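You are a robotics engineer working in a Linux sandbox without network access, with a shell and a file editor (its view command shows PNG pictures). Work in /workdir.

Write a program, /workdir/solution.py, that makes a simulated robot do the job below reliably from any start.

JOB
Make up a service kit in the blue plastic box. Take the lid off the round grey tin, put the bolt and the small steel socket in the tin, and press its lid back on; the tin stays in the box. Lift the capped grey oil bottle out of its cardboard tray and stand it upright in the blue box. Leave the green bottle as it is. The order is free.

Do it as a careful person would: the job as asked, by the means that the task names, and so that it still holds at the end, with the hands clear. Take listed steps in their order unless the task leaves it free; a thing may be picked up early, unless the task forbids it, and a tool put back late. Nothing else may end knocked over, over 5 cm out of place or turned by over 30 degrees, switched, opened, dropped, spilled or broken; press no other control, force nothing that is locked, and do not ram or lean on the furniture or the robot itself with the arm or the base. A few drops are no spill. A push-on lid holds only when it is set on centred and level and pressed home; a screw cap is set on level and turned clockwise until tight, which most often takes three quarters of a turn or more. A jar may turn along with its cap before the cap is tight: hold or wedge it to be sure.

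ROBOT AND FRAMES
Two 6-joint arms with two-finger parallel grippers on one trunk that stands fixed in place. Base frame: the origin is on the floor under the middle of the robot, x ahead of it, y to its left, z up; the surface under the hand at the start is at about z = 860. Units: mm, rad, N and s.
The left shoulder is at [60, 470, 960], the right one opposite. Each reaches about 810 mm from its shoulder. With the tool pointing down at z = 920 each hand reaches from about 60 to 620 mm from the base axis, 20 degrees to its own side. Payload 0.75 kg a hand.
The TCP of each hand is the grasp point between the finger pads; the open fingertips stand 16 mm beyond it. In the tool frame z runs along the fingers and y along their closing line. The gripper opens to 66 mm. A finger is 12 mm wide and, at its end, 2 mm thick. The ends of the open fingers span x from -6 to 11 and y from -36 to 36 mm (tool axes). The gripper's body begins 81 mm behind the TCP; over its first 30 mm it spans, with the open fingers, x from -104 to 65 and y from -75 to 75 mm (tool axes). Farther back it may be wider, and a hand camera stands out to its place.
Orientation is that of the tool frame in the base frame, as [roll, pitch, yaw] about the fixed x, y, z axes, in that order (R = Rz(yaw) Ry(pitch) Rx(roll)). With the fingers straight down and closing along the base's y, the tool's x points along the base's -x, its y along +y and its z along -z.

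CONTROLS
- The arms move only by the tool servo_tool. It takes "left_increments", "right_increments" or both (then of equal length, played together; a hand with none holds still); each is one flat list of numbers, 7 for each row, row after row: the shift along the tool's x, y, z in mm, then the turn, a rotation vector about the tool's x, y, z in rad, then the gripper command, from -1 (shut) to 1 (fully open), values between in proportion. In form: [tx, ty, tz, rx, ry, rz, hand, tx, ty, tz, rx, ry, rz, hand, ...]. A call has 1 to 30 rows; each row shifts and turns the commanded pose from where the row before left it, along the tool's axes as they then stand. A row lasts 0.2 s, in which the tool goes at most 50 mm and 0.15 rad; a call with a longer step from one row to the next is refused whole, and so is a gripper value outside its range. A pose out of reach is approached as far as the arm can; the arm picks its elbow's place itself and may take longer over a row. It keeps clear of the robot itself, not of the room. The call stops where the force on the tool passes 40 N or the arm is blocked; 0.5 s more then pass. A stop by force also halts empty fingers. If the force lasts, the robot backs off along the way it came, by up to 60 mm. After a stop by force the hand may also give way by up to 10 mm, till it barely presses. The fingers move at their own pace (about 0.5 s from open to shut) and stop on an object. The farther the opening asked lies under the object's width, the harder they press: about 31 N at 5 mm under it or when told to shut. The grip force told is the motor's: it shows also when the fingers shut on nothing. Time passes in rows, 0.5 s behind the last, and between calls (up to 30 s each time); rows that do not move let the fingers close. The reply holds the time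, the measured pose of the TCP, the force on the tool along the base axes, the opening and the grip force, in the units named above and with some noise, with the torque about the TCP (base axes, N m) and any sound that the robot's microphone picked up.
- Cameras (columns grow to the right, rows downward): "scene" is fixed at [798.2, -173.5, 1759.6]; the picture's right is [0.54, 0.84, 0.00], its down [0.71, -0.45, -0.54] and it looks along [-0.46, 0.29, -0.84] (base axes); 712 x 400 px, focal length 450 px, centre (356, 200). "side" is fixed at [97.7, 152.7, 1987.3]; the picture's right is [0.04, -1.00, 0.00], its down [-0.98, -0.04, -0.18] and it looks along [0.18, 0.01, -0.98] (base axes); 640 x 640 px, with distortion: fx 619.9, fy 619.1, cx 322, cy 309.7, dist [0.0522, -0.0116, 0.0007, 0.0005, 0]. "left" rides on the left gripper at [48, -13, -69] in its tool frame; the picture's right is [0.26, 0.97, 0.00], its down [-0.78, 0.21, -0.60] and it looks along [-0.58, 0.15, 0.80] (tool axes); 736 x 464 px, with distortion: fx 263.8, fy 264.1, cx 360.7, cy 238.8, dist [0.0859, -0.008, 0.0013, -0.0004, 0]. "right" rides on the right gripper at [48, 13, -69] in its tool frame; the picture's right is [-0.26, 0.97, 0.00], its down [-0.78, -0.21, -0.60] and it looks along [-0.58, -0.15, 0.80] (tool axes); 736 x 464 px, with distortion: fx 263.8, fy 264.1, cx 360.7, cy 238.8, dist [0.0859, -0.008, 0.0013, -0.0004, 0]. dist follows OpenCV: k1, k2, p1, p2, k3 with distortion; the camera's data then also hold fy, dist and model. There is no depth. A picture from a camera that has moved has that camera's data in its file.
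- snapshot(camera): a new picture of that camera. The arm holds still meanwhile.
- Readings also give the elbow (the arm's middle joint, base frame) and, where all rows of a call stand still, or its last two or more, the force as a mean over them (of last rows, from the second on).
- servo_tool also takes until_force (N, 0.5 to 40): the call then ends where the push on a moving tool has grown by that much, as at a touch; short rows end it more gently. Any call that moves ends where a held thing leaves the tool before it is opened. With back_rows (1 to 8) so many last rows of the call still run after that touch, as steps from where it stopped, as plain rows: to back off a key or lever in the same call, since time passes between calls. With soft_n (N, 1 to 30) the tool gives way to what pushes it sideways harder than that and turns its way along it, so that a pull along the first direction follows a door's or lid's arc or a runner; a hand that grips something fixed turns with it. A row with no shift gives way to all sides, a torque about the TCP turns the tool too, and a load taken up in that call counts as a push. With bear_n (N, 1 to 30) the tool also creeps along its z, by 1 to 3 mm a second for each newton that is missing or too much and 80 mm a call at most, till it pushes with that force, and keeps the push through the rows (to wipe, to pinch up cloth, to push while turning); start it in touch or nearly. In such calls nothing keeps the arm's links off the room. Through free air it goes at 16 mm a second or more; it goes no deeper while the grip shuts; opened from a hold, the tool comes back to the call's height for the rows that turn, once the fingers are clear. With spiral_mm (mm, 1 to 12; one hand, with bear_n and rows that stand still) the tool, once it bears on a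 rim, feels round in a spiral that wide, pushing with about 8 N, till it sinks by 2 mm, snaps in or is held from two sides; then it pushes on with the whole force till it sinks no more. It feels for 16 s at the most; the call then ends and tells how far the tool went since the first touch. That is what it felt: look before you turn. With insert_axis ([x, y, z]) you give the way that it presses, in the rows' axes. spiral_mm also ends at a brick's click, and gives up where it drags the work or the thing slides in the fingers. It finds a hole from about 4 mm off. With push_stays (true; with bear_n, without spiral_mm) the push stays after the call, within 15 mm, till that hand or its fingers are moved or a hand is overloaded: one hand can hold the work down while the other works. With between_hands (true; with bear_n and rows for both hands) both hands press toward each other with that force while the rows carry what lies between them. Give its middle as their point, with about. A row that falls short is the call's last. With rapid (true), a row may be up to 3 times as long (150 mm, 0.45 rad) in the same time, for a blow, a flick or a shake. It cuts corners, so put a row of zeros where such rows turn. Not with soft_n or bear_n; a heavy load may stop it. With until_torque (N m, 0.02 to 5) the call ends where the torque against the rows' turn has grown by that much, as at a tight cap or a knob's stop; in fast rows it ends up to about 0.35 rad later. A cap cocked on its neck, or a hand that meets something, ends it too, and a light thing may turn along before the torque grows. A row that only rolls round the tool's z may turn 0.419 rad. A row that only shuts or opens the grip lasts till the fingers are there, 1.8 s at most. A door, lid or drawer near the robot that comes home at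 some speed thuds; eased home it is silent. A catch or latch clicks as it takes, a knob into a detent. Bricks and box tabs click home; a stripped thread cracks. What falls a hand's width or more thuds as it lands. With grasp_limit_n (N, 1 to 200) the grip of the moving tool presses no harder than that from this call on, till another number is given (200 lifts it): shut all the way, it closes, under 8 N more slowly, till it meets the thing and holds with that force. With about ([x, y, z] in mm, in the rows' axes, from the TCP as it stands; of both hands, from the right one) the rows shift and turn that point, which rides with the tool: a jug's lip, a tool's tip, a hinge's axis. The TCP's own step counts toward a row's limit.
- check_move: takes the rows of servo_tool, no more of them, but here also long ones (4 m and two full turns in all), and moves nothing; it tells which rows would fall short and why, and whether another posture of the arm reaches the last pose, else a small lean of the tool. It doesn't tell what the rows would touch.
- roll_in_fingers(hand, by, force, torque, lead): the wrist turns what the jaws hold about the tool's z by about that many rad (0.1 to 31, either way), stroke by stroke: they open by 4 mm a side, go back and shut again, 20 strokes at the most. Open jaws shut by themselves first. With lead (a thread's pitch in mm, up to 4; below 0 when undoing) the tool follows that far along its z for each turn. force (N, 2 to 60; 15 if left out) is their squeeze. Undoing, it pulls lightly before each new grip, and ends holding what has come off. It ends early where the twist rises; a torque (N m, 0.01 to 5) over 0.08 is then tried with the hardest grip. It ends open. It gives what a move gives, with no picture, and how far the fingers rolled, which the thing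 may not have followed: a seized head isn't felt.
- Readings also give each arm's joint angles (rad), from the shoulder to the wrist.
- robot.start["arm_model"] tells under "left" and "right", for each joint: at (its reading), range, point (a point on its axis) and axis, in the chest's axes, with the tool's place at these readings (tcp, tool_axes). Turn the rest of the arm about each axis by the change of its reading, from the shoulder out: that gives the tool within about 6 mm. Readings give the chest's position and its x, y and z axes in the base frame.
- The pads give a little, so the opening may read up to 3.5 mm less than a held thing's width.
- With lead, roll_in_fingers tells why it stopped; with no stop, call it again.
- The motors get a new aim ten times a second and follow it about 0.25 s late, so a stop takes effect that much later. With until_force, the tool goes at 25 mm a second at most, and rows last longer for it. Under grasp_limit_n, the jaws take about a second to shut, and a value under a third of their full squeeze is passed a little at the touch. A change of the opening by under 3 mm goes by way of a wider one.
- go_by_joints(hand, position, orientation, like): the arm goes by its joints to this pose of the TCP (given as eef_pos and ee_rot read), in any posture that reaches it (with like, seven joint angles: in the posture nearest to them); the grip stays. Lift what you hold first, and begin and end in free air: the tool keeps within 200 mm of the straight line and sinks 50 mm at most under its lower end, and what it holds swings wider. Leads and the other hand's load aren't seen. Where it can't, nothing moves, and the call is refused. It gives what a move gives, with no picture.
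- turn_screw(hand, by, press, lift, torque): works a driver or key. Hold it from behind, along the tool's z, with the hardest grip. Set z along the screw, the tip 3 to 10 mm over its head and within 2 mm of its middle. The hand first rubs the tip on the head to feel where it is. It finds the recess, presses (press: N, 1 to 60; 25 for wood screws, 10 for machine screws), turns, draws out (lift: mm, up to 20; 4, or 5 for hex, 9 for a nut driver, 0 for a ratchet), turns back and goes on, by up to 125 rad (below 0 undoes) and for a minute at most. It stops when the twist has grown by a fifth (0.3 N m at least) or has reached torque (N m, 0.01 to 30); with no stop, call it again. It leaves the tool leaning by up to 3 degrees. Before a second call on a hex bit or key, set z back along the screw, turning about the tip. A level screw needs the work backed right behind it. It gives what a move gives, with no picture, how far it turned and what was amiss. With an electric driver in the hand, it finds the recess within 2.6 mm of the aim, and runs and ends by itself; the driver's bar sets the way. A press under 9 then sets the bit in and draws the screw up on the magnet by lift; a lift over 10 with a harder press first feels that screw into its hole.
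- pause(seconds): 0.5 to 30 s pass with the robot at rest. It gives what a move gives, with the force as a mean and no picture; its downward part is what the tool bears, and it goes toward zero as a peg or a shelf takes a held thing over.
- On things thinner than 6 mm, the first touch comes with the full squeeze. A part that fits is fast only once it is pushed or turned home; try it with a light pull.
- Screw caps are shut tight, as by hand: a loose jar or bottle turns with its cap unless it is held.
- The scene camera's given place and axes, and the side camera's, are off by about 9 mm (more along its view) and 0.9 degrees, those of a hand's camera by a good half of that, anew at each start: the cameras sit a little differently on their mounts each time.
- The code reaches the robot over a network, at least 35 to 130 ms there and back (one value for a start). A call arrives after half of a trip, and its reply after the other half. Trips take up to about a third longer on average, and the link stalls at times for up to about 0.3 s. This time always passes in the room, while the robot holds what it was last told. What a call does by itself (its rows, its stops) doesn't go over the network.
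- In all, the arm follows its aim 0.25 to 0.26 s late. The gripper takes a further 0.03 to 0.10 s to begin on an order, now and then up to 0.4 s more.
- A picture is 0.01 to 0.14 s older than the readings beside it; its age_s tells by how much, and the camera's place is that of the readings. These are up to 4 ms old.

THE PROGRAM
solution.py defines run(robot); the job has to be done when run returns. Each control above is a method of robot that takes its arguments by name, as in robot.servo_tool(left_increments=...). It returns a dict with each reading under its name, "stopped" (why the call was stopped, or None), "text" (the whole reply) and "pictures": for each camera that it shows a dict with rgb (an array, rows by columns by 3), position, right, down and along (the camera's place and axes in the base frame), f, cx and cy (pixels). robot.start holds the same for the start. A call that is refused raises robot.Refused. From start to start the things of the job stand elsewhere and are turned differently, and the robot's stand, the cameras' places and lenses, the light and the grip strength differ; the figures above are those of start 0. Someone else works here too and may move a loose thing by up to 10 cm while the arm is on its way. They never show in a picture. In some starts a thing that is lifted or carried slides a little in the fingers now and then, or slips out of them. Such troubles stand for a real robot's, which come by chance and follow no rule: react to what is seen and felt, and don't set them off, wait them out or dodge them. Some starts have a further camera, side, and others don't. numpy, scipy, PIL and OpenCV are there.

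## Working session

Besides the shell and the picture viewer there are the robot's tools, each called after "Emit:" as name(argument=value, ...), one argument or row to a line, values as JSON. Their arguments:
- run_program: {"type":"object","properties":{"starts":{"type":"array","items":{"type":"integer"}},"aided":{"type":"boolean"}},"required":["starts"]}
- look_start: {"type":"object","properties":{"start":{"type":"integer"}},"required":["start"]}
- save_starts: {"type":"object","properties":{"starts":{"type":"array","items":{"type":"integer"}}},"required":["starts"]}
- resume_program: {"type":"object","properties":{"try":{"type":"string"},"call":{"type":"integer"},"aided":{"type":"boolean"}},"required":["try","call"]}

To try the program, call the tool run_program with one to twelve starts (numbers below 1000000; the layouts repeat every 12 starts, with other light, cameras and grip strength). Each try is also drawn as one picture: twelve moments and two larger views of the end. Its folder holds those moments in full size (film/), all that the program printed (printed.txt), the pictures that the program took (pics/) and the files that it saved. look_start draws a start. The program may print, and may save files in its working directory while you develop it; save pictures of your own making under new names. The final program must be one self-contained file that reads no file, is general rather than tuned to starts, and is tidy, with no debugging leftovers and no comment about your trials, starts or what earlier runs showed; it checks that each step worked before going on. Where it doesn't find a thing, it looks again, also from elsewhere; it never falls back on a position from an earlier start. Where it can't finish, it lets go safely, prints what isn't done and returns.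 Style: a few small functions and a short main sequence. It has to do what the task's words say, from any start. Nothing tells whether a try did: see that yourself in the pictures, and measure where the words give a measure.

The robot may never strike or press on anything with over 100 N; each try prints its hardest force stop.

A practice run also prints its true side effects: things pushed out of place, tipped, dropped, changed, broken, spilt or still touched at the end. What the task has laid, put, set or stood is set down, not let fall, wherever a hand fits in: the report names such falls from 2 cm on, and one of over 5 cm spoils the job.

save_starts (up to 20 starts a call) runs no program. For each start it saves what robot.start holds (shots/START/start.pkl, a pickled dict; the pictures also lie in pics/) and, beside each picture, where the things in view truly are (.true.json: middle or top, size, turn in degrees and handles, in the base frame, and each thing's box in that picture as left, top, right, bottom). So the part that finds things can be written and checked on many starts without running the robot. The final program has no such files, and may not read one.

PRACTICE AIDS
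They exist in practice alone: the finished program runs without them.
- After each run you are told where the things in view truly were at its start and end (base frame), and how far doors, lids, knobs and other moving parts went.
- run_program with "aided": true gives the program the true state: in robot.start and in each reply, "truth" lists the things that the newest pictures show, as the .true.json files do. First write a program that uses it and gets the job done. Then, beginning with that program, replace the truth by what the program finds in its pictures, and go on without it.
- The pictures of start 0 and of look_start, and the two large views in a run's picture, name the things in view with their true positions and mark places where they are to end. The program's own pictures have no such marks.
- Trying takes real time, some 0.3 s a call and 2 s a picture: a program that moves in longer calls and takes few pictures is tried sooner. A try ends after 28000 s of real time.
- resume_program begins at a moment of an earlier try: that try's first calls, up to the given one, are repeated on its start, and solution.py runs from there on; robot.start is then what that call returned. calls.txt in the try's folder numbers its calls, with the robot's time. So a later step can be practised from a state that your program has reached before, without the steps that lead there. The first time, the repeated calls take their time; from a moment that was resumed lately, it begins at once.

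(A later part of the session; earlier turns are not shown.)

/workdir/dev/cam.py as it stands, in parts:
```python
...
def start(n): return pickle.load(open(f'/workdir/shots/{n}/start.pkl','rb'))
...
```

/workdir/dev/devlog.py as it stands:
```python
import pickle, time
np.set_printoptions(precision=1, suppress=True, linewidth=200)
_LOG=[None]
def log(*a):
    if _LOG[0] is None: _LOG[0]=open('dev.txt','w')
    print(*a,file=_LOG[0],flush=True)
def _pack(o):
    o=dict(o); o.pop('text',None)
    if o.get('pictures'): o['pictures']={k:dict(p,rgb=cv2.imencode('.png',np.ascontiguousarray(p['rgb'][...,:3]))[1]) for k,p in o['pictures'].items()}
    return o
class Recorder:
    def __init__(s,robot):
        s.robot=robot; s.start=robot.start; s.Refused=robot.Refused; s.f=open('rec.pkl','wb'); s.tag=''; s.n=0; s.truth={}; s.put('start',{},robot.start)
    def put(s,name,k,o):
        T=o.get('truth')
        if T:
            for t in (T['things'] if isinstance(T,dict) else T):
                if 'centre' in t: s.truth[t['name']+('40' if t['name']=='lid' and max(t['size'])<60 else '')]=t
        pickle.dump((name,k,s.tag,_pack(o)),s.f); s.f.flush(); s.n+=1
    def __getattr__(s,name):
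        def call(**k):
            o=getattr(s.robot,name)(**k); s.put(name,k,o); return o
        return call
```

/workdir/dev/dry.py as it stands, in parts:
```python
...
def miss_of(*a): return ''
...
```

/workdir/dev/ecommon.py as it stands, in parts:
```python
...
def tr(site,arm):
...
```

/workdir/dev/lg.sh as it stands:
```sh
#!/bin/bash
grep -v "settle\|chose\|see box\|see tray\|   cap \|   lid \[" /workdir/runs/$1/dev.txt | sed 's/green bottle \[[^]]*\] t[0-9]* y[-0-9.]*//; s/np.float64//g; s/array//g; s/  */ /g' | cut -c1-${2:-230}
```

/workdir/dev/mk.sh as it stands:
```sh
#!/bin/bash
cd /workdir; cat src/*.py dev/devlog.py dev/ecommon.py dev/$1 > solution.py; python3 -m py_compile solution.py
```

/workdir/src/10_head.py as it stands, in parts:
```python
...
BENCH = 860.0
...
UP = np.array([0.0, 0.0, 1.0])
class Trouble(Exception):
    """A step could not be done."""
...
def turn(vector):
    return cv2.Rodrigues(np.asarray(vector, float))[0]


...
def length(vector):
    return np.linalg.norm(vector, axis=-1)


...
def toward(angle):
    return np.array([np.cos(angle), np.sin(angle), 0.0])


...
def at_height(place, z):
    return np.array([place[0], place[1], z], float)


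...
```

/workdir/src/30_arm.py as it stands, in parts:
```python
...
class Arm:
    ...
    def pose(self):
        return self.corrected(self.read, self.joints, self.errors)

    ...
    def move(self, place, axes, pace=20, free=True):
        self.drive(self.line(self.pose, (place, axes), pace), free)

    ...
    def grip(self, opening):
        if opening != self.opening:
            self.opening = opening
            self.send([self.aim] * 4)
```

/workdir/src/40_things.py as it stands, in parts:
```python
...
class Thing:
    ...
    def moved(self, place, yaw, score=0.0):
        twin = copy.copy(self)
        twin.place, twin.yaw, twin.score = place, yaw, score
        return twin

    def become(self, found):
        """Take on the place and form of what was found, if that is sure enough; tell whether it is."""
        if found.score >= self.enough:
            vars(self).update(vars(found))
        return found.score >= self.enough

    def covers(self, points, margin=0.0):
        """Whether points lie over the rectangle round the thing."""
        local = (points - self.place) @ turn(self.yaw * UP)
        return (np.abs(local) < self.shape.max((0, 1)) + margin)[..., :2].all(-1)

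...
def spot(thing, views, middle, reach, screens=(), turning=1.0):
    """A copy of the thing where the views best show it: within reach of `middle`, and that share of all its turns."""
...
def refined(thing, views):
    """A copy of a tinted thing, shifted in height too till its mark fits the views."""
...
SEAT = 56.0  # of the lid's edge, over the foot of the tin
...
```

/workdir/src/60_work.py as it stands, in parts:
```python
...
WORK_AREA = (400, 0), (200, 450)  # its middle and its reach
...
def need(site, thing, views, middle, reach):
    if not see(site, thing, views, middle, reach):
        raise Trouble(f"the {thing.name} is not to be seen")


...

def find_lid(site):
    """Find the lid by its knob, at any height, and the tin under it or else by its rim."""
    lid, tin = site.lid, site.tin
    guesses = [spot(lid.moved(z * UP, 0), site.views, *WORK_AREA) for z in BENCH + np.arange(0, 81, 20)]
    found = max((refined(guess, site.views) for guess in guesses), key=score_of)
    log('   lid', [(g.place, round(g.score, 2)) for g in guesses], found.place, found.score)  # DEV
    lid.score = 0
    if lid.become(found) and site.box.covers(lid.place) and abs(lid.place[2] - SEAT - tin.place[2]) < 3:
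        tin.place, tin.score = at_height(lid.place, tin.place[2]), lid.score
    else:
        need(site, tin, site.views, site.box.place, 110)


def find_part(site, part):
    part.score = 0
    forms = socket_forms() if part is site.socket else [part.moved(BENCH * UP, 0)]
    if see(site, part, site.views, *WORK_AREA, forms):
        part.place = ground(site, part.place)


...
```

Emit:
run_program(
  starts=[36,48,101,102,103,104,106,107,109,110,111,112],
  aided=true,
)

```text
start 36: the program ran to its end; ended at 506 s after 213 calls; force stops 0; side effects: none; picture: runs/018_start36/film.png
truly, at the start (base frame, mm): bolt tin middle [450.0, -130.0, 899.0], turned -90.0 degrees; bolt middle [275.0, -54.0, 869.0], turned -31.0 degrees; socket middle [259.0, 136.0, 874.0], turned -120.0 degrees; slideway oil bottle middle [443.0, 230.0, 974.0], turned -92.0 degrees; box top [450.0, -70.0, 864.0], turned -90.0 degrees; coolant bottle middle [464.0, 490.0, 974.0], turned -131.0 degrees; lid middle [443.0, 230.0, 1078.0], turned -92.0 degrees; lid middle [450.0, -130.0, 942.0], turned -90.0 degrees; parts box middle [450.0, -70.0, 897.0], turned -90.0 degrees; inspection card middle [595.0, -190.0, 860.0], turned -86.0 degrees; spare cardboard tray middle [430.0, 340.0, 886.0], turned 0.0 degrees; tarnished aluminium block middle [330.0, -500.0, 870.0], turned -90.0 degrees; aluminium block middle [450.0, -500.0, 870.0], turned -90.0 degrees; sanding block middle [640.0, -50.0, 875.0], turned -5.0 degrees
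truly, at the end (base frame, mm): bolt tin middle [452.0, -129.0, 899.0], turned -90.0 degrees; slideway oil bottle middle [445.0, -10.0, 975.0], turned -112.0 degrees; box top [450.0, -70.0, 864.0], turned -90.0 degrees; coolant bottle middle [464.0, 490.0, 974.0], turned -130.0 degrees; lid middle [464.0, 490.0, 1078.0], turned -130.0 degrees; tarnished aluminium block middle [330.0, -500.0, 870.0], turned -90.0 degrees; spare cardboard tray middle [430.0, 340.0, 886.0], turned 0.0 degrees; aluminium block middle [450.0, -500.0, 870.0], turned -90.0 degrees; lid middle [452.0, -129.0, 942.0], turned -90.0 degrees; aluminium block middle [597.0, 436.0, 908.0], turned -90.0 degrees
truly, parts that move: degreaser bottle trigger turns from 0 (shut) to 20 (open) degrees: -0 at the start, -0 to -0 on the way, -0 at the end; bench scale tare button slides from 0 (shut) to 2 (open) mm: -0 at the start, -0 to -0 on the way, -0 at the end
The kit is made up.

start 48: the program ran to its end; ended at 491 s after 213 calls; force stops 0; side effects: none; picture: runs/018_start48/film.png
truly, at the start (base frame, mm): bolt tin middle [450.0, -130.0, 899.0], turned -90.0 degrees; bolt middle [275.0, -54.0, 869.0], turned -31.0 degrees; socket middle [259.0, 136.0, 874.0], turned -120.0 degrees; slideway oil bottle middle [443.0, 230.0, 974.0], turned -92.0 degrees; box top [450.0, -70.0, 864.0], turned -90.0 degrees; coolant bottle middle [464.0, 490.0, 974.0], turned -131.0 degrees; lid middle [443.0, 230.0, 1078.0], turned -92.0 degrees; lid middle [450.0, -130.0, 942.0], turned -90.0 degrees; parts box middle [450.0, -70.0, 897.0], turned -90.0 degrees; spare cardboard tray middle [430.0, 340.0, 886.0], turned 0.0 degrees; inspection card middle [595.0, -190.0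, 860.0], turned -86.0 degrees; lid middle [464.0, 490.0, 1078.0], turned -131.0 degrees; sanding block middle [640.0, -50.0, 875.0], turned -5.0 degrees
truly, at the end (base frame, mm): bolt tin middle [452.0, -128.0, 899.0], turned -91.0 degrees; slideway oil bottle middle [448.0, -13.0, 975.0], turned -109.0 degrees; box top [450.0, -70.0, 864.0], turned -90.0 degrees; coolant bottle middle [464.0, 490.0, 974.0], turned -131.0 degrees; lid middle [464.0, 490.0, 1078.0], turned -131.0 degrees; tarnished aluminium block middle [330.0, -500.0, 870.0], turned -90.0 degrees; spare cardboard tray middle [430.0, 340.0, 886.0], turned 0.0 degrees; aluminium block middle [450.0, -500.0, 870.0], turned -90.0 degrees; lid middle [452.0, -128.0, 942.0], turned -90.0 degrees; aluminium block middle [597.0, 436.0, 908.0], turned -90.0 degrees
truly, parts that move: degreaser bottle trigger turns from 0 (shut) to 20 (open) degrees: -0 at the start, -0 to -0 on the way, -0 at the end; bench scale tare button slides from 0 (shut) to 2 (open) mm: -0 at the start, -0 to -0 on the way, -0 at the end
The kit is made up.

start 101: the program ran to its end; ended at 779 s after 293 calls; force stops 0; side effects: none; picture: runs/018_start101/film.png
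truly, at the start (base frame, mm): bolt tin middle [446.0, -178.0, 899.0], turned -88.0 degrees; bolt middle [237.0, 56.0, 869.0], turned -38.0 degrees; socket middle [406.0, 128.0, 874.0], turned 146.0 degrees; slideway oil bottle middle [400.0, 240.0, 974.0], turned -42.0 degrees; box top [444.0, -118.0, 864.0], turned -88.0 degrees; coolant bottle middle [392.0, 549.0, 974.0], turned -113.0 degrees; lid middle [400.0, 240.0, 1078.0], turned -42.0 degrees; lid middle [446.0, -178.0, 942.0], turned -88.0 degrees; parts box middle [444.0, -118.0, 897.0], turned -88.0 degrees; tarnished aluminium block middle [330.0, -450.0, 870.0], turned -90.0 degrees; aluminium block middle [450.0, -450.0, 870.0], turned -90.0 degrees; inspection card middle [595.0, -140.0, 860.0], turned -86.0 degrees; spare cardboard tray middle [430.0, 390.0, 886.0], turned 0.0 degrees; sanding block middle [640.0, 0.0, 875.0], turned -5.0 degrees
truly, at the end (base frame, mm): bolt tin middle [447.0, -178.0, 899.0], turned -88.0 degrees; slideway oil bottle middle [441.0, -62.0, 975.0], turned -61.0 degrees; box top [444.0, -118.0, 864.0], turned -88.0 degrees; coolant bottle middle [392.0, 549.0, 974.0], turned -113.0 degrees; lid middle [392.0, 549.0, 1078.0], turned -113.0 degrees; tarnished aluminium block middle [330.0, -450.0, 870.0], turned -90.0 degrees; spare cardboard tray middle [430.0, 390.0, 886.0], turned 0.0 degrees; aluminium block middle [450.0, -450.0, 870.0], turned -90.0 degrees; lid middle [447.0, -178.0, 942.0], turned -89.0 degrees; lid middle [441.0, -62.0, 1079.0], turned -61.0 degrees; parts box middle [444.0, -118.0, 897.0], turned -88.0 degrees; aluminium block middle [597.0, 385.0, 908.0], turned -90.0 degrees
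truly, parts that move: degreaser bottle trigger turns from 0 (shut) to 20 (open) degrees: -0 at the start, -0 to -0 on the way, -0 at the end; bench scale tare button slides from 0 (shut) to 2 (open) mm: -0 at the start, -0 to -0 on the way, -0 at the end
Trouble: the bolt is not where it should be.
The kit is made up.

start 102: the program ran to its end; ended at 499 s after 214 calls; force stops 0; side effects: none; picture: runs/018_start102/film.png
truly, at the start (base frame, mm): bolt tin middle [445.0, -151.0, 899.0], turned -87.0 degrees; bolt middle [263.0, -27.0, 869.0], turned -120.0 degrees; socket middle [284.0, 44.0, 874.0], turned -17.0 degrees; slideway oil bottle middle [456.0, 252.0, 974.0], turned -20.0 degrees; box top [442.0, -91.0, 864.0], turned -87.0 degrees; coolant bottle middle [466.0, 479.0, 974.0], turned -106.0 degrees; lid middle [445.0, -151.0, 942.0], turned -87.0 degrees; lid middle [456.0, 252.0, 1078.0], turned -20.0 degrees; parts box middle [442.0, -91.0, 897.0], turned -87.0 degrees; inspection card middle [595.0, -190.0, 860.0], turned -86.0 degrees; tarnished aluminium block middle [330.0, -500.0, 870.0], turned -90.0 degrees; spare cardboard tray middle [430.0, 340.0, 886.0], turned 0.0 degrees; aluminium block middle [450.0, -500.0, 870.0], turned -90.0 degrees; sanding block middle [640.0, -50.0, 875.0], turned -5.0 degrees
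truly, at the end (base frame, mm): bolt tin middle [449.0, -151.0, 899.0], turned -88.0 degrees; slideway oil bottle middle [440.0, -30.0, 975.0], turned -43.0 degrees; box top [442.0, -91.0, 864.0], turned -87.0 degrees; coolant bottle middle [466.0, 479.0, 974.0], turned -106.0 degrees; lid middle [466.0, 479.0, 1078.0], turned -106.0 degrees; tarnished aluminium block middle [330.0, -500.0, 870.0], turned -90.0 degrees; spare cardboard tray middle [430.0, 340.0, 886.0], turned 0.0 degrees; aluminium block middle [450.0, -500.0, 870.0], turned -90.0 degrees; lid middle [449.0, -151.0, 942.0], turned -88.0 degrees; aluminium block middle [597.0, 436.0, 908.0], turned -90.0 degrees; lid middle [440.0, -30.0, 1079.0], turned -43.0 degrees
truly, parts that move: degreaser bottle trigger turns from 0 (shut) to 20 (open) degrees: -0 at the start, -0 to -0 on the way, -0 at the end; bench scale tare button slides from 0 (shut) to 2 (open) mm: -0 at the start, -0 to -0 on the way, -0 at the end
The kit is made up.

start 103: the program ran to its end; ended at 598 s after 257 calls; force stops 0; side effects: none; picture: runs/018_start103/film.png
truly, at the start (base frame, mm): bolt tin middle [459.0, -44.0, 899.0], turned 101.0 degrees; bolt middle [279.0, 56.0, 869.0], turned 101.0 degrees; socket middle [275.0, 145.0, 874.0], turned -90.0 degrees; slideway oil bottle middle [463.0, 242.0, 974.0], turned -44.0 degrees; box top [470.0, -103.0, 864.0], turned 101.0 degrees; coolant bottle middle [505.0, 410.0, 974.0], turned 163.0 degrees; lid middle [463.0, 242.0, 1078.0], turned -44.0 degrees; lid middle [459.0, -44.0, 942.0], turned 101.0 degrees; parts box middle [470.0, -103.0, 897.0], turned 101.0 degrees; lid middle [505.0, 410.0, 1078.0], turned 163.0 degrees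; spare cardboard tray middle [480.0, 390.0, 886.0], turned 0.0 degrees; aluminium block middle [647.0, 385.0, 908.0], turned -90.0 degrees
truly, at the end (base frame, mm): bolt tin middle [455.0, -44.0, 899.0], turned 100.0 degrees; slideway oil bottle middle [487.0, -160.0, 975.0], turned -96.0 degrees; box top [470.0, -103.0, 864.0], turned 101.0 degrees; coolant bottle middle [505.0, 410.0, 974.0], turned 163.0 degrees; lid middle [505.0, 410.0, 1078.0], turned 163.0 degrees; tarnished aluminium block middle [380.0, -450.0, 870.0], turned -90.0 degrees; spare cardboard tray middle [480.0, 390.0, 886.0], turned 0.0 degrees; aluminium block middle [500.0, -450.0, 870.0], turned -90.0 degrees; lid middle [487.0, -160.0, 1079.0], turned -96.0 degrees
truly, parts that move: degreaser bottle trigger turns from 0 (shut) to 20 (open) degrees: -0 at the start, -0 to -0 on the way, -0 at the end; bench scale tare button slides from 0 (shut) to 2 (open) mm: -0 at the start, -0 to -0 on the way, -0 at the end
The kit is made up.

start 104: the program ran to its end; ended at 663 s after 265 calls; force stops 0; side effects: none; picture: runs/018_start104/film.png
truly, at the start (base frame, mm): bolt tin middle [450.0, -130.0, 899.0], turned -90.0 degrees; bolt middle [300.0, -129.0, 869.0], turned 101.0 degrees; socket middle [265.0, 152.0, 874.0], turned -155.0 degrees; slideway oil bottle middle [401.0, 284.0, 974.0], turned 122.0 degrees; box top [450.0, -70.0, 864.0], turned -90.0 degrees; coolant bottle middle [436.0, 449.0, 974.0], turned -96.0 degrees; lid middle [401.0, 284.0, 1078.0], turned 122.0 degrees; lid middle [450.0, -130.0, 942.0], turned -90.0 degrees; parts box middle [450.0, -70.0, 897.0], turned -90.0 degrees; spare cardboard tray middle [430.0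, 340.0, 886.0], turned 0.0 degrees; lid middle [436.0, 449.0, 1078.0], turned -96.0 degrees; inspection card middle [595.0, -190.0, 860.0], turned -86.0 degrees; sanding block middle [640.0, -50.0, 875.0], turned -5.0 degrees
truly, at the end (base frame, mm): bolt tin middle [452.0, -128.0, 899.0], turned -90.0 degrees; slideway oil bottle middle [448.0, -16.0, 975.0], turned 99.0 degrees; box top [450.0, -70.0, 864.0], turned -90.0 degrees; coolant bottle middle [436.0, 449.0, 974.0], turned -96.0 degrees; lid middle [436.0, 449.0, 1078.0], turned -96.0 degrees; tarnished aluminium block middle [330.0, -500.0, 870.0], turned -90.0 degrees; spare cardboard tray middle [430.0, 340.0, 886.0], turned 0.0 degrees; aluminium block middle [450.0, -500.0, 870.0], turned -90.0 degrees; lid middle [452.0, -128.0, 942.0], turned -89.0 degrees
truly, parts that move: degreaser bottle trigger turns from 0 (shut) to 20 (open) degrees: -0 at the start, -0 to -0 on the way, -0 at the end; bench scale tare button slides from 0 (shut) to 2 (open) mm: -0 at the start, -0 to -0 on the way, -0 at the end
Trouble: the socket is not where it should be.
The kit is made up.

start 106: the program ran to its end; ended at 524 s after 242 calls; force stops 0; side effects: none; picture: runs/018_start106/film.png
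truly, at the start (base frame, mm): bolt tin middle [500.0, -130.0, 899.0], turned -90.0 degrees; bolt middle [323.0, -111.0, 869.0], turned 142.0 degrees; socket middle [356.0, -52.0, 874.0], turned 153.0 degrees; slideway oil bottle middle [500.0, 194.0, 974.0], turned -97.0 degrees; box top [500.0, -70.0, 864.0], turned -90.0 degrees; coolant bottle middle [461.0, 379.0, 974.0], turned 52.0 degrees; lid middle [500.0, 194.0, 1078.0], turned -97.0 degrees; lid middle [500.0, -130.0, 942.0], turned -90.0 degrees; parts box middle [500.0, -70.0, 897.0], turned -90.0 degrees; lid middle [461.0, 379.0, 1078.0], turned 52.0 degrees; spare cardboard tray middle [480.0, 340.0, 886.0], turned 0.0 degrees; tarnished aluminium block middle [380.0, -500.0, 870.0], turned -90.0 degrees; inspection card middle [645.0, -190.0, 860.0], turned -86.0 degrees; aluminium block middle [500.0, -500.0, 870.0], turned -90.0 degrees
truly, at the end (base frame, mm): bolt tin middle [502.0, -128.0, 899.0], turned -89.0 degrees; slideway oil bottle middle [501.0, -10.0, 975.0], turned -111.0 degrees; box top [500.0, -70.0, 864.0], turned -90.0 degrees; coolant bottle middle [461.0, 379.0, 974.0], turned 52.0 degrees; lid middle [461.0, 379.0, 1078.0], turned 52.0 degrees; tarnished aluminium block middle [380.0, -500.0, 870.0], turned -90.0 degrees; spare cardboard tray middle [480.0, 340.0, 886.0], turned 0.0 degrees; aluminium block middle [500.0, -500.0, 870.0], turned -90.0 degrees
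truly, parts that move: degreaser bottle trigger turns from 0 (shut) to 20 (open) degrees: -0 at the start, -0 to -0 on the way, -0 at the end; bench scale tare button slides from 0 (shut) to 2 (open) mm: -0 at the start, -0 to -0 on the way, -0 at the end
The kit is made up.

start 107: the program ran to its end; ended at 628 s after 259 calls; force stops 0; side effects: none; picture: runs/018_start107/film.png
truly, at the start (base frame, mm): bolt tin middle [450.0, -130.0, 899.0], turned -90.0 degrees; bolt middle [307.0, -130.0, 869.0], turned 104.0 degrees; socket middle [275.0, 25.0, 874.0], turned -179.0 degrees; slideway oil bottle middle [477.0, 179.0, 974.0], turned 102.0 degrees; box top [450.0, -70.0, 864.0], turned -90.0 degrees; coolant bottle middle [457.0, 364.0, 974.0], turned 169.0 degrees; lid middle [477.0, 179.0, 1078.0], turned 101.0 degrees; lid middle [450.0, -130.0, 942.0], turned -90.0 degrees; parts box middle [450.0, -70.0, 897.0], turned -90.0 degrees; lid middle [457.0, 364.0, 1078.0], turned 169.0 degrees; spare cardboard tray middle [430.0, 340.0, 886.0], turned 0.0 degrees; tarnished aluminium block middle [330.0, -500.0, 870.0], turned -90.0 degrees; inspection card middle [595.0, -190.0, 860.0], turned -86.0 degrees; aluminium block middle [450.0, -500.0, 870.0], turned -90.0 degrees; sanding block middle [640.0, -50.0, 875.0], turned -5.0 degrees
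truly, at the end (base frame, mm): bolt tin middle [451.0, -128.0, 899.0], turned -90.0 degrees; slideway oil bottle middle [450.0, -16.0, 975.0], turned 85.0 degrees; box top [450.0, -70.0, 864.0], turned -90.0 degrees; coolant bottle middle [457.0, 364.0, 974.0], turned 169.0 degrees; lid middle [457.0, 364.0, 1078.0], turned 169.0 degrees; tarnished aluminium block middle [330.0, -500.0, 870.0], turned -90.0 degrees; spare cardboard tray middle [430.0, 340.0, 886.0], turned 0.0 degrees; aluminium block middle [450.0, -500.0, 870.0], turned -90.0 degrees; lid middle [451.0, -128.0, 942.0], turned -89.0 degrees; aluminium block middle [597.0, 436.0, 908.0], turned -90.0 degrees
truly, parts that move: degreaser bottle trigger turns from 0 (shut) to 20 (open) degrees: -0 at the start, -0 to -0 on the way, -0 at the end; bench scale tare button slides from 0 (shut) to 2 (open) mm: -0 at the start, -0 to -0 on the way, -0 at the end
Trouble: the bolt is not where it should be.
The kit is made up.

start 109: the program ran to its end; ended at 629 s after 242 calls; force stops 0; side effects: none; picture: runs/018_start109/film.png
truly, at the start (base frame, mm): bolt tin middle [450.0, -130.0, 899.0], turned -90.0 degrees; bolt middle [238.0, 106.0, 869.0], turned -40.0 degrees; socket middle [284.0, 189.0, 874.0], turned 162.0 degrees; slideway oil bottle middle [469.0, 192.0, 974.0], turned 109.0 degrees; box top [450.0, -70.0, 864.0], turned -90.0 degrees; coolant bottle middle [473.0, 486.0, 974.0], turned -110.0 degrees; lid middle [469.0, 192.0, 1078.0], turned 109.0 degrees; lid middle [450.0, -130.0, 942.0], turned -90.0 degrees; parts box middle [450.0, -70.0, 897.0], turned -90.0 degrees; spare cardboard tray middle [430.0, 340.0, 886.0], turned 0.0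 degrees; inspection card middle [595.0, -190.0, 860.0], turned -86.0 degrees; lid middle [473.0, 486.0, 1078.0], turned -110.0 degrees
truly, at the end (base frame, mm): bolt tin middle [450.0, -128.0, 899.0], turned -90.0 degrees; slideway oil bottle middle [443.0, -10.0, 975.0], turned 92.0 degrees; box top [450.0, -70.0, 864.0], turned -90.0 degrees; coolant bottle middle [473.0, 486.0, 974.0], turned -110.0 degrees; lid middle [473.0, 486.0, 1078.0], turned -110.0 degrees; tarnished aluminium block middle [330.0, -500.0, 870.0], turned -90.0 degrees; spare cardboard tray middle [430.0, 340.0, 886.0], turned 0.0 degrees; aluminium block middle [450.0, -500.0, 870.0], turned -90.0 degrees; lid middle [450.0, -128.0, 942.0], turned -90.0 degrees
truly, parts that move: degreaser bottle trigger turns from 0 (shut) to 20 (open) degrees: -0 at the start, -0 to -0 on the way, -0 at the end; bench scale tare button slides from 0 (shut) to 2 (open) mm: -0 at the start, -0 to -0 on the way, -0 at the end
The kit is made up.

start 110: the program ran to its end; ended at 517 s after 220 calls; force stops 0; side effects: none; picture: runs/018_start110/film.png
truly, at the start (base frame, mm): bolt tin middle [450.0, -180.0, 899.0], turned -90.0 degrees; bolt middle [240.0, -39.0, 869.0], turned 136.0 degrees; socket middle [272.0, 84.0, 874.0], turned -7.0 degrees; slideway oil bottle middle [482.0, 224.0, 974.0], turned -68.0 degrees; box top [450.0, -120.0, 864.0], turned -90.0 degrees; coolant bottle middle [473.0, 383.0, 974.0], turned -42.0 degrees; lid middle [450.0, -180.0, 942.0], turned -90.0 degrees; lid middle [482.0, 224.0, 1078.0], turned -68.0 degrees; parts box middle [450.0, -120.0, 897.0], turned -90.0 degrees; spare cardboard tray middle [430.0, 290.0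, 886.0], turned 0.0 degrees; lid middle [473.0, 383.0, 1078.0], turned -42.0 degrees; inspection card middle [595.0, -240.0, 860.0], turned -86.0 degrees; sanding block middle [640.0, -100.0, 875.0], turned -5.0 degrees; aluminium block middle [597.0, 285.0, 908.0], turned -90.0 degrees; aluminium block middle [597.0, 284.0, 889.0], turned -90.0 degrees
truly, at the end (base frame, mm): bolt tin middle [454.0, -181.0, 899.0], turned -91.0 degrees; slideway oil bottle middle [451.0, -60.0, 975.0], turned -91.0 degrees; box top [450.0, -120.0, 864.0], turned -90.0 degrees; coolant bottle middle [473.0, 383.0, 974.0], turned -42.0 degrees; lid middle [473.0, 383.0, 1078.0], turned -42.0 degrees; tarnished aluminium block middle [330.0, -550.0, 870.0], turned -90.0 degrees; spare cardboard tray middle [430.0, 290.0, 886.0], turned 0.0 degrees; aluminium block middle [450.0, -550.0, 870.0], turned -90.0 degrees; lid middle [454.0, -181.0, 942.0], turned -91.0 degrees; lid middle [451.0, -60.0, 1079.0], turned -91.0 degrees; aluminium block middle [597.0, 385.0, 908.0], turned -90.0 degrees
truly, parts that move: degreaser bottle trigger turns from 0 (shut) to 20 (open) degrees: -0 at the start, -0 to -0 on the way, -0 at the end; bench scale tare button slides from 0 (shut) to 2 (open) mm: -0 at the start, -0 to -0 on the way, -0 at the end
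The kit is made up.

start 111: the program ran to its end; ended at 641 s after 270 calls; force stops 0; side effects: none; picture: runs/018_start111/film.png
truly, at the start (base frame, mm): bolt tin middle [450.0, -180.0, 899.0], turned -90.0 degrees; bolt middle [254.0, 43.0, 869.0], turned 81.0 degrees; socket middle [249.0, 155.0, 874.0], turned 84.0 degrees; slideway oil bottle middle [434.0, 207.0, 974.0], turned 41.0 degrees; box top [450.0, -120.0, 864.0], turned -90.0 degrees; coolant bottle middle [465.0, 408.0, 974.0], turned -51.0 degrees; lid middle [434.0, 207.0, 1078.0], turned 41.0 degrees; lid middle [450.0, -180.0, 942.0], turned -90.0 degrees; parts box middle [450.0, -120.0, 897.0], turned -90.0 degrees; spare cardboard tray middle [430.0, 290.0, 886.0], turned 0.0 degrees; lid middle [465.0, 408.0, 1078.0], turned -51.0 degrees; inspection card middle [595.0, -240.0, 860.0], turned -86.0 degrees; aluminium block middle [597.0, 285.0, 908.0], turned -90.0 degrees; sanding block middle [640.0, -100.0, 875.0], turned -5.0 degrees; tarnished aluminium block middle [330.0, -550.0, 870.0], turned -90.0 degrees; aluminium block middle [597.0, 284.0, 889.0], turned -90.0 degrees
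truly, at the end (base frame, mm): bolt tin middle [454.0, -183.0, 899.0], turned -91.0 degrees; slideway oil bottle middle [453.0, -65.0, 975.0], turned 23.0 degrees; box top [450.0, -120.0, 864.0], turned -90.0 degrees; coolant bottle middle [465.0, 408.0, 974.0], turned -51.0 degrees; lid middle [465.0, 408.0, 1078.0], turned -51.0 degrees; tarnished aluminium block middle [330.0, -550.0, 870.0], turned -90.0 degrees; spare cardboard tray middle [430.0, 290.0, 886.0], turned 0.0 degrees; aluminium block middle [450.0, -550.0, 870.0], turned -90.0 degrees; lid middle [454.0, -183.0, 942.0], turned -91.0 degrees; lid middle [453.0, -65.0, 1079.0], turned 23.0 degrees; parts box middle [450.0, -120.0, 897.0], turned -90.0 degrees; aluminium block middle [597.0, 386.0, 908.0], turned -90.0 degrees
truly, parts that move: degreaser bottle trigger turns from 0 (shut) to 20 (open) degrees: -0 at the start, -0 to -0 on the way, -0 at the end; bench scale tare button slides from 0 (shut) to 2 (open) mm: -0 at the start, -0 to -0 on the way, -0 at the end
Trouble: the oil bottle slipped out of the fingers.
The kit is made up.

start 112: the program ran to its end; ended at 504 s after 221 calls; force stops 0; side effects: none; picture: runs/018_start112/film.png
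truly, at the start (base frame, mm): bolt tin middle [450.0, -130.0, 899.0], turned -90.0 degrees; bolt middle [281.0, 27.0, 869.0], turned -82.0 degrees; socket middle [246.0, 145.0, 874.0], turned 17.0 degrees; slideway oil bottle middle [450.0, 170.0, 974.0], turned -173.0 degrees; box top [450.0, -70.0, 864.0], turned -90.0 degrees; coolant bottle middle [436.0, 299.0, 974.0], turned 89.0 degrees; lid middle [450.0, 170.0, 1078.0], turned -173.0 degrees; lid middle [436.0, 299.0, 1078.0], turned 89.0 degrees; lid middle [450.0, -130.0, 942.0], turned -90.0 degrees; parts box middle [450.0, -70.0, 897.0], turned -90.0 degrees; spare cardboard tray middle [430.0, 340.0, 886.0], turned 0.0 degrees
truly, at the end (base frame, mm): bolt tin middle [454.0, -128.0, 899.0], turned -90.0 degrees; slideway oil bottle middle [445.0, -13.0, 975.0], turned 157.0 degrees; box top [450.0, -70.0, 864.0], turned -90.0 degrees; coolant bottle middle [436.0, 299.0, 974.0], turned 89.0 degrees; lid middle [436.0, 299.0, 1078.0], turned 89.0 degrees; tarnished aluminium block middle [330.0, -500.0, 870.0], turned -90.0 degrees; spare cardboard tray middle [430.0, 340.0, 886.0], turned 0.0 degrees; aluminium block middle [450.0, -500.0, 870.0], turned -90.0 degrees; lid middle [454.0, -128.0, 942.0], turned -90.0 degrees
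truly, parts that move: degreaser bottle trigger turns from 0 (shut) to 20 (open) degrees: -0 at the start, -0 to -0 on the way, -0 at the end; bench scale tare button slides from 0 (shut) to 2 (open) mm: -0 at the start, -0 to -0 on the way, -0 at the end
The kit is made up.
```

```bash
cd /workdir; cat > dev/sum.sh <<'E'
#!/bin/bash
# one line per run: lid press, contents, troubles
for d in /workdir/runs/$1*; do python3 - $d <<'P'
import sys,re
d=sys.argv[1]; L=[re.sub(r'\s+',' ',l) for l in open(d+'/dev.txt')]
out=[]
for i,l in enumerate(L):
    if 'seated' in l: out.append(l.strip()[7:])
    if 'TROUBLE' in l: out.append('| '+l.strip()[8:50]+' '+(re.sub(r'green bottle.*?y\S+','',L[i+1])[16:90] if i+1<len(L) else ''))
cov=[int(l.split()[1]) for l in L if l.startswith(' covered')]
cs=[float(re.search(r'\] \S+ ([\d.]+)',l).group(1)) for l in L if l.startswith(' confirm')]
print(d.split('/')[-1],cov,'minconf',min(cs),*out)
P
done
E
bash dev/sum.sh 018; bash dev/lg.sh 018_start111 200 | tail -26
```

```text
018_start101 [0, 0, 0, 766, 759, 1419, 1428] minconf 0.13 | the bolt is not where it should be  bolt [277.4 10.5 869. ] t0 y-38.0  [1.5 1.4 0. ] 0.85 snap
018_start102 [0, 0, 955, 938, 1701, 1729] minconf 0.32 [0.1 2.1 1. ] 0.8 snap
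018_start103 [0, 0, 515, 512, 1009, 1002] minconf 0.43 [3.3 3.2 0.3] 0.8375 snap
018_start104 [0, 0, 801, 811, 757, 1451, 1469] minconf 0.08 | the socket is not where it should be  socket [279.1 94.8 874. ] t0 y-155.0  [1.7 2.8 0.4] 0.8375 snap
018_start106 [0, 0, 835, 781, 1430, 1545] minconf 0.36 [2.9 3.4 0.9] 0.8 snap
018_start107 [0, 0, 0, 836, 867, 1328, 1292] minconf 0.08 | the bolt is not where it should be  bolt [276.2 -59.3 869. ] t0 y105.0  [3.5 2.8 0.3] 0.85 snap
018_start109 [0, 0, 900, 903, 1721, 1749] minconf 0.23 [0.9 2.8 0.5] 0.825 snap
018_start110 [0, 0, 898, 902, 1751, 1723] minconf 0.38 [1.4 1.1 0. ] 0.8875 snap
018_start111 [0, 0, 820, 776, 1539, 1616] minconf 0.43 [ 3.3 -0.2 0.3] 0.875 snap | the oil bottle slipped out of the fingers  oil bottle [423.9 204.7 974. ] t0 y41.0 
018_start112 [0, 0, 859, 851, 1695, 1716] minconf 0.35 [3.1 2.2 0.2] 0.9375 snap
018_start36 [0, 0, 894, 894, 1782, 1791] minconf 0.36 [2.1 2. 0. ] 0.9875 snap
018_start48 [0, 0, 909, 912, 1855, 1863] minconf 0.4 [2.4 3.3 0.4] 0.8125 snap
 TRUTH hand [ 447. -190.3 1005.7] tin [ 446.9 -186.3 899. ] t0 y-91.0 lid [ 446.9 -186.3 942. ] t0 y-91.0 socket [ 457.9 -205.3 877. ] t90 y112.0
 seated [ 3.3 -0.2 0.3] 0.875 snap
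 TRUTH hand [ 443.3 -211.2 1034.4]
 cost 1.3629207997396482
PICK oil bottle left [-36. 63. 0.]
 confirm oil bottle [0.5 0.5 0. ] 0.0 0.7 err [0.1 0.3]
 confirm oil bottle [ 0.6 -0.9 -0.6] 0.0 0.95 err [ 0.7 -0.5]
 gripped 37.4 [ 0.7 -0.5 1.3]
 heard None stopped in row 9 (left hand): the held thing left the tool; the commanded pose is now the measured one 443.3
TROUBLE the oil bottle slipped out of the fingers
 TRUTH hand None oil bottle [423.9 204.7 974. ] t0 y41.0
 cost 1.3623950160217682
PICK oil bottle left [-36.1 63. 0. ]
 confirm oil bottle [-0.5 0.5 0. ] 0.0 0.69 err [0.1 0.3]
 confirm oil bottle [ 0.9 -0.3 -1.2] 0.0 0.88 err [1. 0.1]
 gripped 37.4 [-0.1 -0. -0.1]
 lifted 37.4 [ 1.7 2.9 17.9]
 TRUTH hand [ 426.6 207.7 1095.7] oil bottle [424.9 209.7 992. ] t1 y42.0
PUT oil bottle [442.3 -65. 864. ] [ 442.4 -65.1 1079.5]
 TRUTH hand [ 442.2 -64.9 1095. ] oil bottle [442.9 -67.3 991. ] t2 y22.0
 down [ 1.2 -0.3 0.3] [-1.2 -0.8 0.1] [ 6.4 -8.4 8.6] 37.4
 TRUTH hand [ 443.6 -65.4 1079.8] oil bottle [443.9 -66.3 976. ] t1 y23.0
 TRUTH hand [ 422. -31.5 1102.3] oil bottle [445.9 -68.3 975. ] t0 y23.0
 confirm oil bottle [ 5.5 -5. 0. ] 0.0 0.73 err [ 1.9 -1.6]
 TRUTH hand [ 386.1 10.1 1172.3]
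 TRUTH hand None
```

```bash
cd /workdir && grep -h "held thing left" runs/*/dev.txt | cut -c1-120; python3 - <<'E'
p='src/60_work.py'; s=open(p).read()
old=s[s.index('def find_lid(site):'):s.index('def find_part(')]
new='''def find_lid(site):
    """Find the lid by its knob, at any height, and the tin under it or else by its rim."""
    lid, tin = site.lid, site.tin
    guesses = [spot(lid.moved(z * UP, 0), site.views, *WORK_AREA) for z in BENCH + np.arange(0, 81, 20)]
    found = max((refined(guess, site.views) for guess in guesses), key=score_of)
    log('   lid', [(g.place, round(g.score, 2)) for g in guesses], found.place, found.score)  # DEV
    log('   found lid', found.place, found.score, miss_of(site, found))  # DEV
    lid.score = 0
    if not (lid.become(found) and site.box.covers(lid.place) and lid.place[2] > tin.place[2] + SEAT - 10):
        need(site, tin, site.views, site.box.place, 110)
    elif not tin.score or length((lid.place - tin.place)[:2]) > 30:  # a lid that fell back may lie off centre
        tin.place, tin.score = at_height(lid.place, tin.place[2]), lid.score


'''
s=s.replace(old,new); open(p,'w').write(s)
E
cat > dev/inject.py <<'E'
_pick=pick; _COUNT=collections.Counter()
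def pick(site,thing,grasp):
    arm=_pick(site,thing,grasp); _COUNT[thing.name]+=1; k=(thing.name,_COUNT[thing.name])
    rng=np.random.default_rng(int(abs(site.robot.start['left_eef_pos'][0])*10)+len(_COUNT)*7+k[1])
    if k in (('lid',1),('lid',3),('socket',1)):
        p,A=arm.pose; d=10*toward(rng.uniform(0,6.28))
        if k[0]=='socket':
            A=turn(0.75*A[:,1]*(1 if (A@[-1,0,1])@A[:,2]>0.2 and 0 else 1))@A; d=d*0
            try: arm.move(p+10*UP,A,10)
            except Trouble: log('no tilt')
            arm.move(p-8*UP,arm.pose[1],10)
        else: arm.move(p+d-3*UP,A,6)
        arm.load=None; arm.grip(arm.width+14); arm.opening=0
        log('INJECT',k); tr(site,arm); arm.opening=arm.width; arm.move(arm.pose[0]+40*UP,arm.pose[1],10)
        raise Trouble('injected drop of '+thing.name)
    return arm
E
bash dev/mk.sh inject.py
```

```text
   heard None stopped in row 1 (right hand): the held thing left the tool; the commanded pose is now the measured one 17
TROUBLE the right arm was stopped: stopped in row 1 (right hand): the held thing left the tool; the commanded pose is no
up 179.3 [271.8, -58.6, 902.0] 0.0 23.9 [4.0, 7.8, 3.6] [([275.0, -60.0, 869.0], 0)] stopped in row 2 (right hand): the 
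   heard None stopped in row 8 (right hand): the held thing left the tool; the commanded pose is now the measured one 17
   heard None stopped in row 9 (right hand): the held thing left the tool; the commanded pose is now the measured one 36
   heard None stopped in row 9 (left hand): the held thing left the tool; the commanded pose is now the measured one 443
```

Emit:
run_program(
  starts=[114,115,116,118],
  aided=true,
)

```text
start 114: the program ran to its end; ended at 910 s after 380 calls; force stops 0; side effects: none; picture: runs/019_start114/film.png
truly, at the start (base frame, mm): bolt tin middle [445.0, -151.0, 899.0], turned -87.0 degrees; bolt middle [263.0, -27.0, 869.0], turned -120.0 degrees; socket middle [284.0, 44.0, 874.0], turned -17.0 degrees; slideway oil bottle middle [456.0, 252.0, 974.0], turned -20.0 degrees; box top [442.0, -91.0, 864.0], turned -87.0 degrees; coolant bottle middle [466.0, 479.0, 974.0], turned -106.0 degrees; lid middle [445.0, -151.0, 942.0], turned -87.0 degrees; lid middle [456.0, 252.0, 1078.0], turned -20.0 degrees; parts box middle [442.0, -91.0, 897.0], turned -87.0 degrees; inspection card middle [595.0, -190.0, 860.0], turned -86.0 degrees; spare cardboard tray middle [430.0, 340.0, 886.0], turned 0.0 degrees; tarnished aluminium block middle [330.0, -500.0, 870.0], turned -90.0 degrees; sanding block middle [640.0, -50.0, 875.0], turned -5.0 degrees; aluminium block middle [450.0, -500.0, 870.0], turned -90.0 degrees
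truly, at the end (base frame, mm): bolt tin middle [444.0, -150.0, 899.0], turned -94.0 degrees; slideway oil bottle middle [439.0, -31.0, 975.0], turned -43.0 degrees; box top [442.0, -91.0, 864.0], turned -87.0 degrees; coolant bottle middle [466.0, 479.0, 974.0], turned -106.0 degrees; lid middle [466.0, 479.0, 1078.0], turned -106.0 degrees; tarnished aluminium block middle [330.0, -500.0, 870.0], turned -90.0 degrees; spare cardboard tray middle [430.0, 340.0, 886.0], turned 0.0 degrees; aluminium block middle [450.0, -500.0, 870.0], turned -90.0 degrees; lid middle [444.0, -150.0, 942.0], turned -88.0 degrees; lid middle [439.0, -31.0, 1079.0], turned -43.0 degrees; aluminium block middle [597.0, 436.0, 908.0], turned -90.0 degrees
truly, parts that move: degreaser bottle trigger turns from 0 (shut) to 20 (open) degrees: -0 at the start, -0 to -0 on the way, -0 at the end; bench scale tare button slides from 0 (shut) to 2 (open) mm: -0 at the start, -0 to -0 on the way, -0 at the end
Trouble: injected drop of lid.
Trouble: injected drop of socket.
Trouble: injected drop of lid.
The kit is made up.

start 115: the program ran to its end; ended at 1336 s after 501 calls; force stops 0; side effects: none; picture: runs/019_start115/film.png
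truly, at the start (base frame, mm): bolt tin middle [459.0, -44.0, 899.0], turned 101.0 degrees; bolt middle [279.0, 56.0, 869.0], turned 101.0 degrees; socket middle [275.0, 145.0, 874.0], turned -90.0 degrees; slideway oil bottle middle [463.0, 242.0, 974.0], turned -44.0 degrees; box top [470.0, -103.0, 864.0], turned 101.0 degrees; coolant bottle middle [505.0, 410.0, 974.0], turned 163.0 degrees; lid middle [463.0, 242.0, 1078.0], turned -44.0 degrees; lid middle [459.0, -44.0, 942.0], turned 101.0 degrees; parts box middle [470.0, -103.0, 897.0], turned 101.0 degrees; lid middle [505.0, 410.0, 1078.0], turned 163.0 degrees; spare cardboard tray middle [480.0, 390.0, 886.0], turned 0.0 degrees; tarnished aluminium block middle [380.0, -450.0, 870.0], turned -90.0 degrees
truly, at the end (base frame, mm): bolt tin middle [459.0, -65.0, 899.0], turned 100.0 degrees; slideway oil bottle middle [485.0, -172.0, 975.0], turned -97.0 degrees; box top [470.0, -103.0, 864.0], turned 101.0 degrees; coolant bottle middle [505.0, 410.0, 974.0], turned 163.0 degrees; lid middle [505.0, 410.0, 1078.0], turned 163.0 degrees; tarnished aluminium block middle [380.0, -450.0, 870.0], turned -90.0 degrees; lid middle [485.0, -172.0, 1079.0], turned -97.0 degrees; spare cardboard tray middle [480.0, 390.0, 886.0], turned 0.0 degrees; aluminium block middle [500.0, -450.0, 870.0], turned -90.0 degrees
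truly, parts that move: degreaser bottle trigger turns from 0 (shut) to 20 (open) degrees: -0 at the start, -0 to -0 on the way, -0 at the end; bench scale tare button slides from 0 (shut) to 2 (open) mm: -0 at the start, -0 to -0 on the way, -0 at the end
Trouble: injected drop of lid.
Trouble: the tin is not where it should be.
Trouble: the socket is not to be seen.
Trouble: the socket is not where it should be.
Trouble: injected drop of socket.
Trouble: injected drop of lid.
The kit is made up.

start 116: the program ran to its end; ended at 1035 s after 393 calls; force stops 0; side effects: none; picture: runs/019_start116/film.png
truly, at the start (base frame, mm): bolt tin middle [450.0, -130.0, 899.0], turned -90.0 degrees; bolt middle [300.0, -129.0, 869.0], turned 101.0 degrees; socket middle [265.0, 152.0, 874.0], turned -155.0 degrees; slideway oil bottle middle [401.0, 284.0, 974.0], turned 122.0 degrees; box top [450.0, -70.0, 864.0], turned -90.0 degrees; coolant bottle middle [436.0, 449.0, 974.0], turned -96.0 degrees; lid middle [450.0, -130.0, 942.0], turned -90.0 degrees; lid middle [401.0, 284.0, 1078.0], turned 122.0 degrees; parts box middle [450.0, -70.0, 897.0], turned -90.0 degrees; inspection card middle [595.0, -190.0, 860.0], turned -86.0 degrees; spare cardboard tray middle [430.0, 340.0, 886.0], turned 0.0 degrees; tarnished aluminium block middle [330.0, -500.0, 870.0], turned -90.0 degrees; lid middle [436.0, 449.0, 1078.0], turned -96.0 degrees; aluminium block middle [450.0, -500.0, 870.0], turned -90.0 degrees; sanding block middle [640.0, -50.0, 875.0], turned -5.0 degrees
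truly, at the end (base frame, mm): bolt tin middle [450.0, -159.0, 899.0], turned -92.0 degrees; slideway oil bottle middle [453.0, -34.0, 975.0], turned 100.0 degrees; box top [450.0, -70.0, 864.0], turned -90.0 degrees; coolant bottle middle [436.0, 449.0, 974.0], turned -96.0 degrees; lid middle [436.0, 449.0, 1078.0], turned -96.0 degrees; tarnished aluminium block middle [330.0, -500.0, 870.0], turned -90.0 degrees; spare cardboard tray middle [430.0, 340.0, 886.0], turned 0.0 degrees; aluminium block middle [450.0, -500.0, 870.0], turned -90.0 degrees; lid middle [450.0, -159.0, 942.0], turned -93.0 degrees; aluminium block middle [597.0, 435.0, 908.0], turned -90.0 degrees; lid middle [453.0, -34.0, 1079.0], turned 100.0 degrees
truly, parts that move: degreaser bottle trigger turns from 0 (shut) to 20 (open) degrees: -0 at the start, -0 to -0 on the way, -0 at the end; bench scale tare button slides from 0 (shut) to 2 (open) mm: -0 at the start, -0 to -0 on the way, -0 at the end
Trouble: injected drop of lid.
Trouble: the tin is not where it should be.
Trouble: injected drop of socket.
Trouble: injected drop of lid.
The kit is made up.

start 118: the program ran to its end; ended at 509 s after 214 calls; force stops 0; side effects: none; picture: runs/019_start118/film.png
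truly, at the start (base frame, mm): bolt tin middle [500.0, -130.0, 899.0], turned -90.0 degrees; bolt middle [323.0, -111.0, 869.0], turned 142.0 degrees; socket middle [356.0, -52.0, 874.0], turned 153.0 degrees; slideway oil bottle middle [500.0, 194.0, 974.0], turned -97.0 degrees; box top [500.0, -70.0, 864.0], turned -90.0 degrees; coolant bottle middle [461.0, 379.0, 974.0], turned 52.0 degrees; lid middle [500.0, 194.0, 1078.0], turned -97.0 degrees; lid middle [500.0, -130.0, 942.0], turned -90.0 degrees; parts box middle [500.0, -70.0, 897.0], turned -90.0 degrees; lid middle [461.0, 379.0, 1078.0], turned 52.0 degrees; tarnished aluminium block middle [380.0, -500.0, 870.0], turned -90.0 degrees; inspection card middle [645.0, -190.0, 860.0], turned -86.0 degrees; spare cardboard tray middle [480.0, 340.0, 886.0], turned 0.0 degrees
truly, at the end (base frame, mm): bolt tin middle [495.0, -122.0, 899.0], turned -91.0 degrees; bolt middle [493.0, -122.0, 877.0], turned -139.0 degrees; socket middle [348.0, -24.0, 868.0], turned 105.0 degrees; slideway oil bottle middle [500.0, 194.0, 974.0], turned -97.0 degrees; box top [500.0, -70.0, 864.0], turned -90.0 degrees; coolant bottle middle [461.0, 379.0, 974.0], turned 52.0 degrees; parts box middle [500.0, -70.0, 897.0], turned -90.0 degrees; lid middle [461.0, 379.0, 1078.0], turned 52.0 degrees; lid middle [363.0, -314.0, 882.0], turned -108.0 degrees; inspection card middle [645.0, -190.0, 860.0], turned -86.0 degrees; lid middle [500.0, 194.0, 1078.0], turned -97.0 degrees; sanding block middle [690.0, -50.0, 875.0], turned -5.0 degrees; spare cardboard tray middle [480.0, 340.0, 886.0], turned 0.0 degrees; bench scale tare button middle [784.0, 75.0, 879.0], slid to -0.0 (shut 0.0, open 2.0); rubber stamp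 middle [790.0, -160.0, 899.0], turned -90.0 degrees
truly, parts that move: degreaser bottle trigger turns from 0 (shut) to 20 (open) degrees: -0 at the start, -0 to -0 on the way, -0 at the end; bench scale tare button slides from 0 (shut) to 2 (open) mm: -0 at the start, -0 to -0 on the way, -0 at the end
Trouble: injected drop of lid.
Trouble: the bolt is not to be seen.
Trouble: the way is out of the right hand's reach.
Trouble: there is no free way for the right hand.
Trouble: there is no free way for the right hand.
Trouble: there is no free way for the right hand.
Trouble: there is no free way for the right hand.
Trouble: there is no free way for the right hand.
Trouble: there is no free way for the right hand.
Trouble: there is no free way for the right hand.
Trouble: there is no free way for the right hand.
Trouble: there is no free way for the right hand.
Trouble: there is no free way for the right hand.
Trouble: there is no free way for the right hand.
Trouble: there is no free way for the right hand.
Trouble: there is no free way for the right hand.
Trouble: there is no free way for the right hand.
Trouble: there is no free way for the right hand.
Trouble: there is no free way for the right hand.
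Trouble: there is no free way for the right hand.
Not done: the socket in the tin, the lid pressed back on, the oil bottle standing in the box.
```

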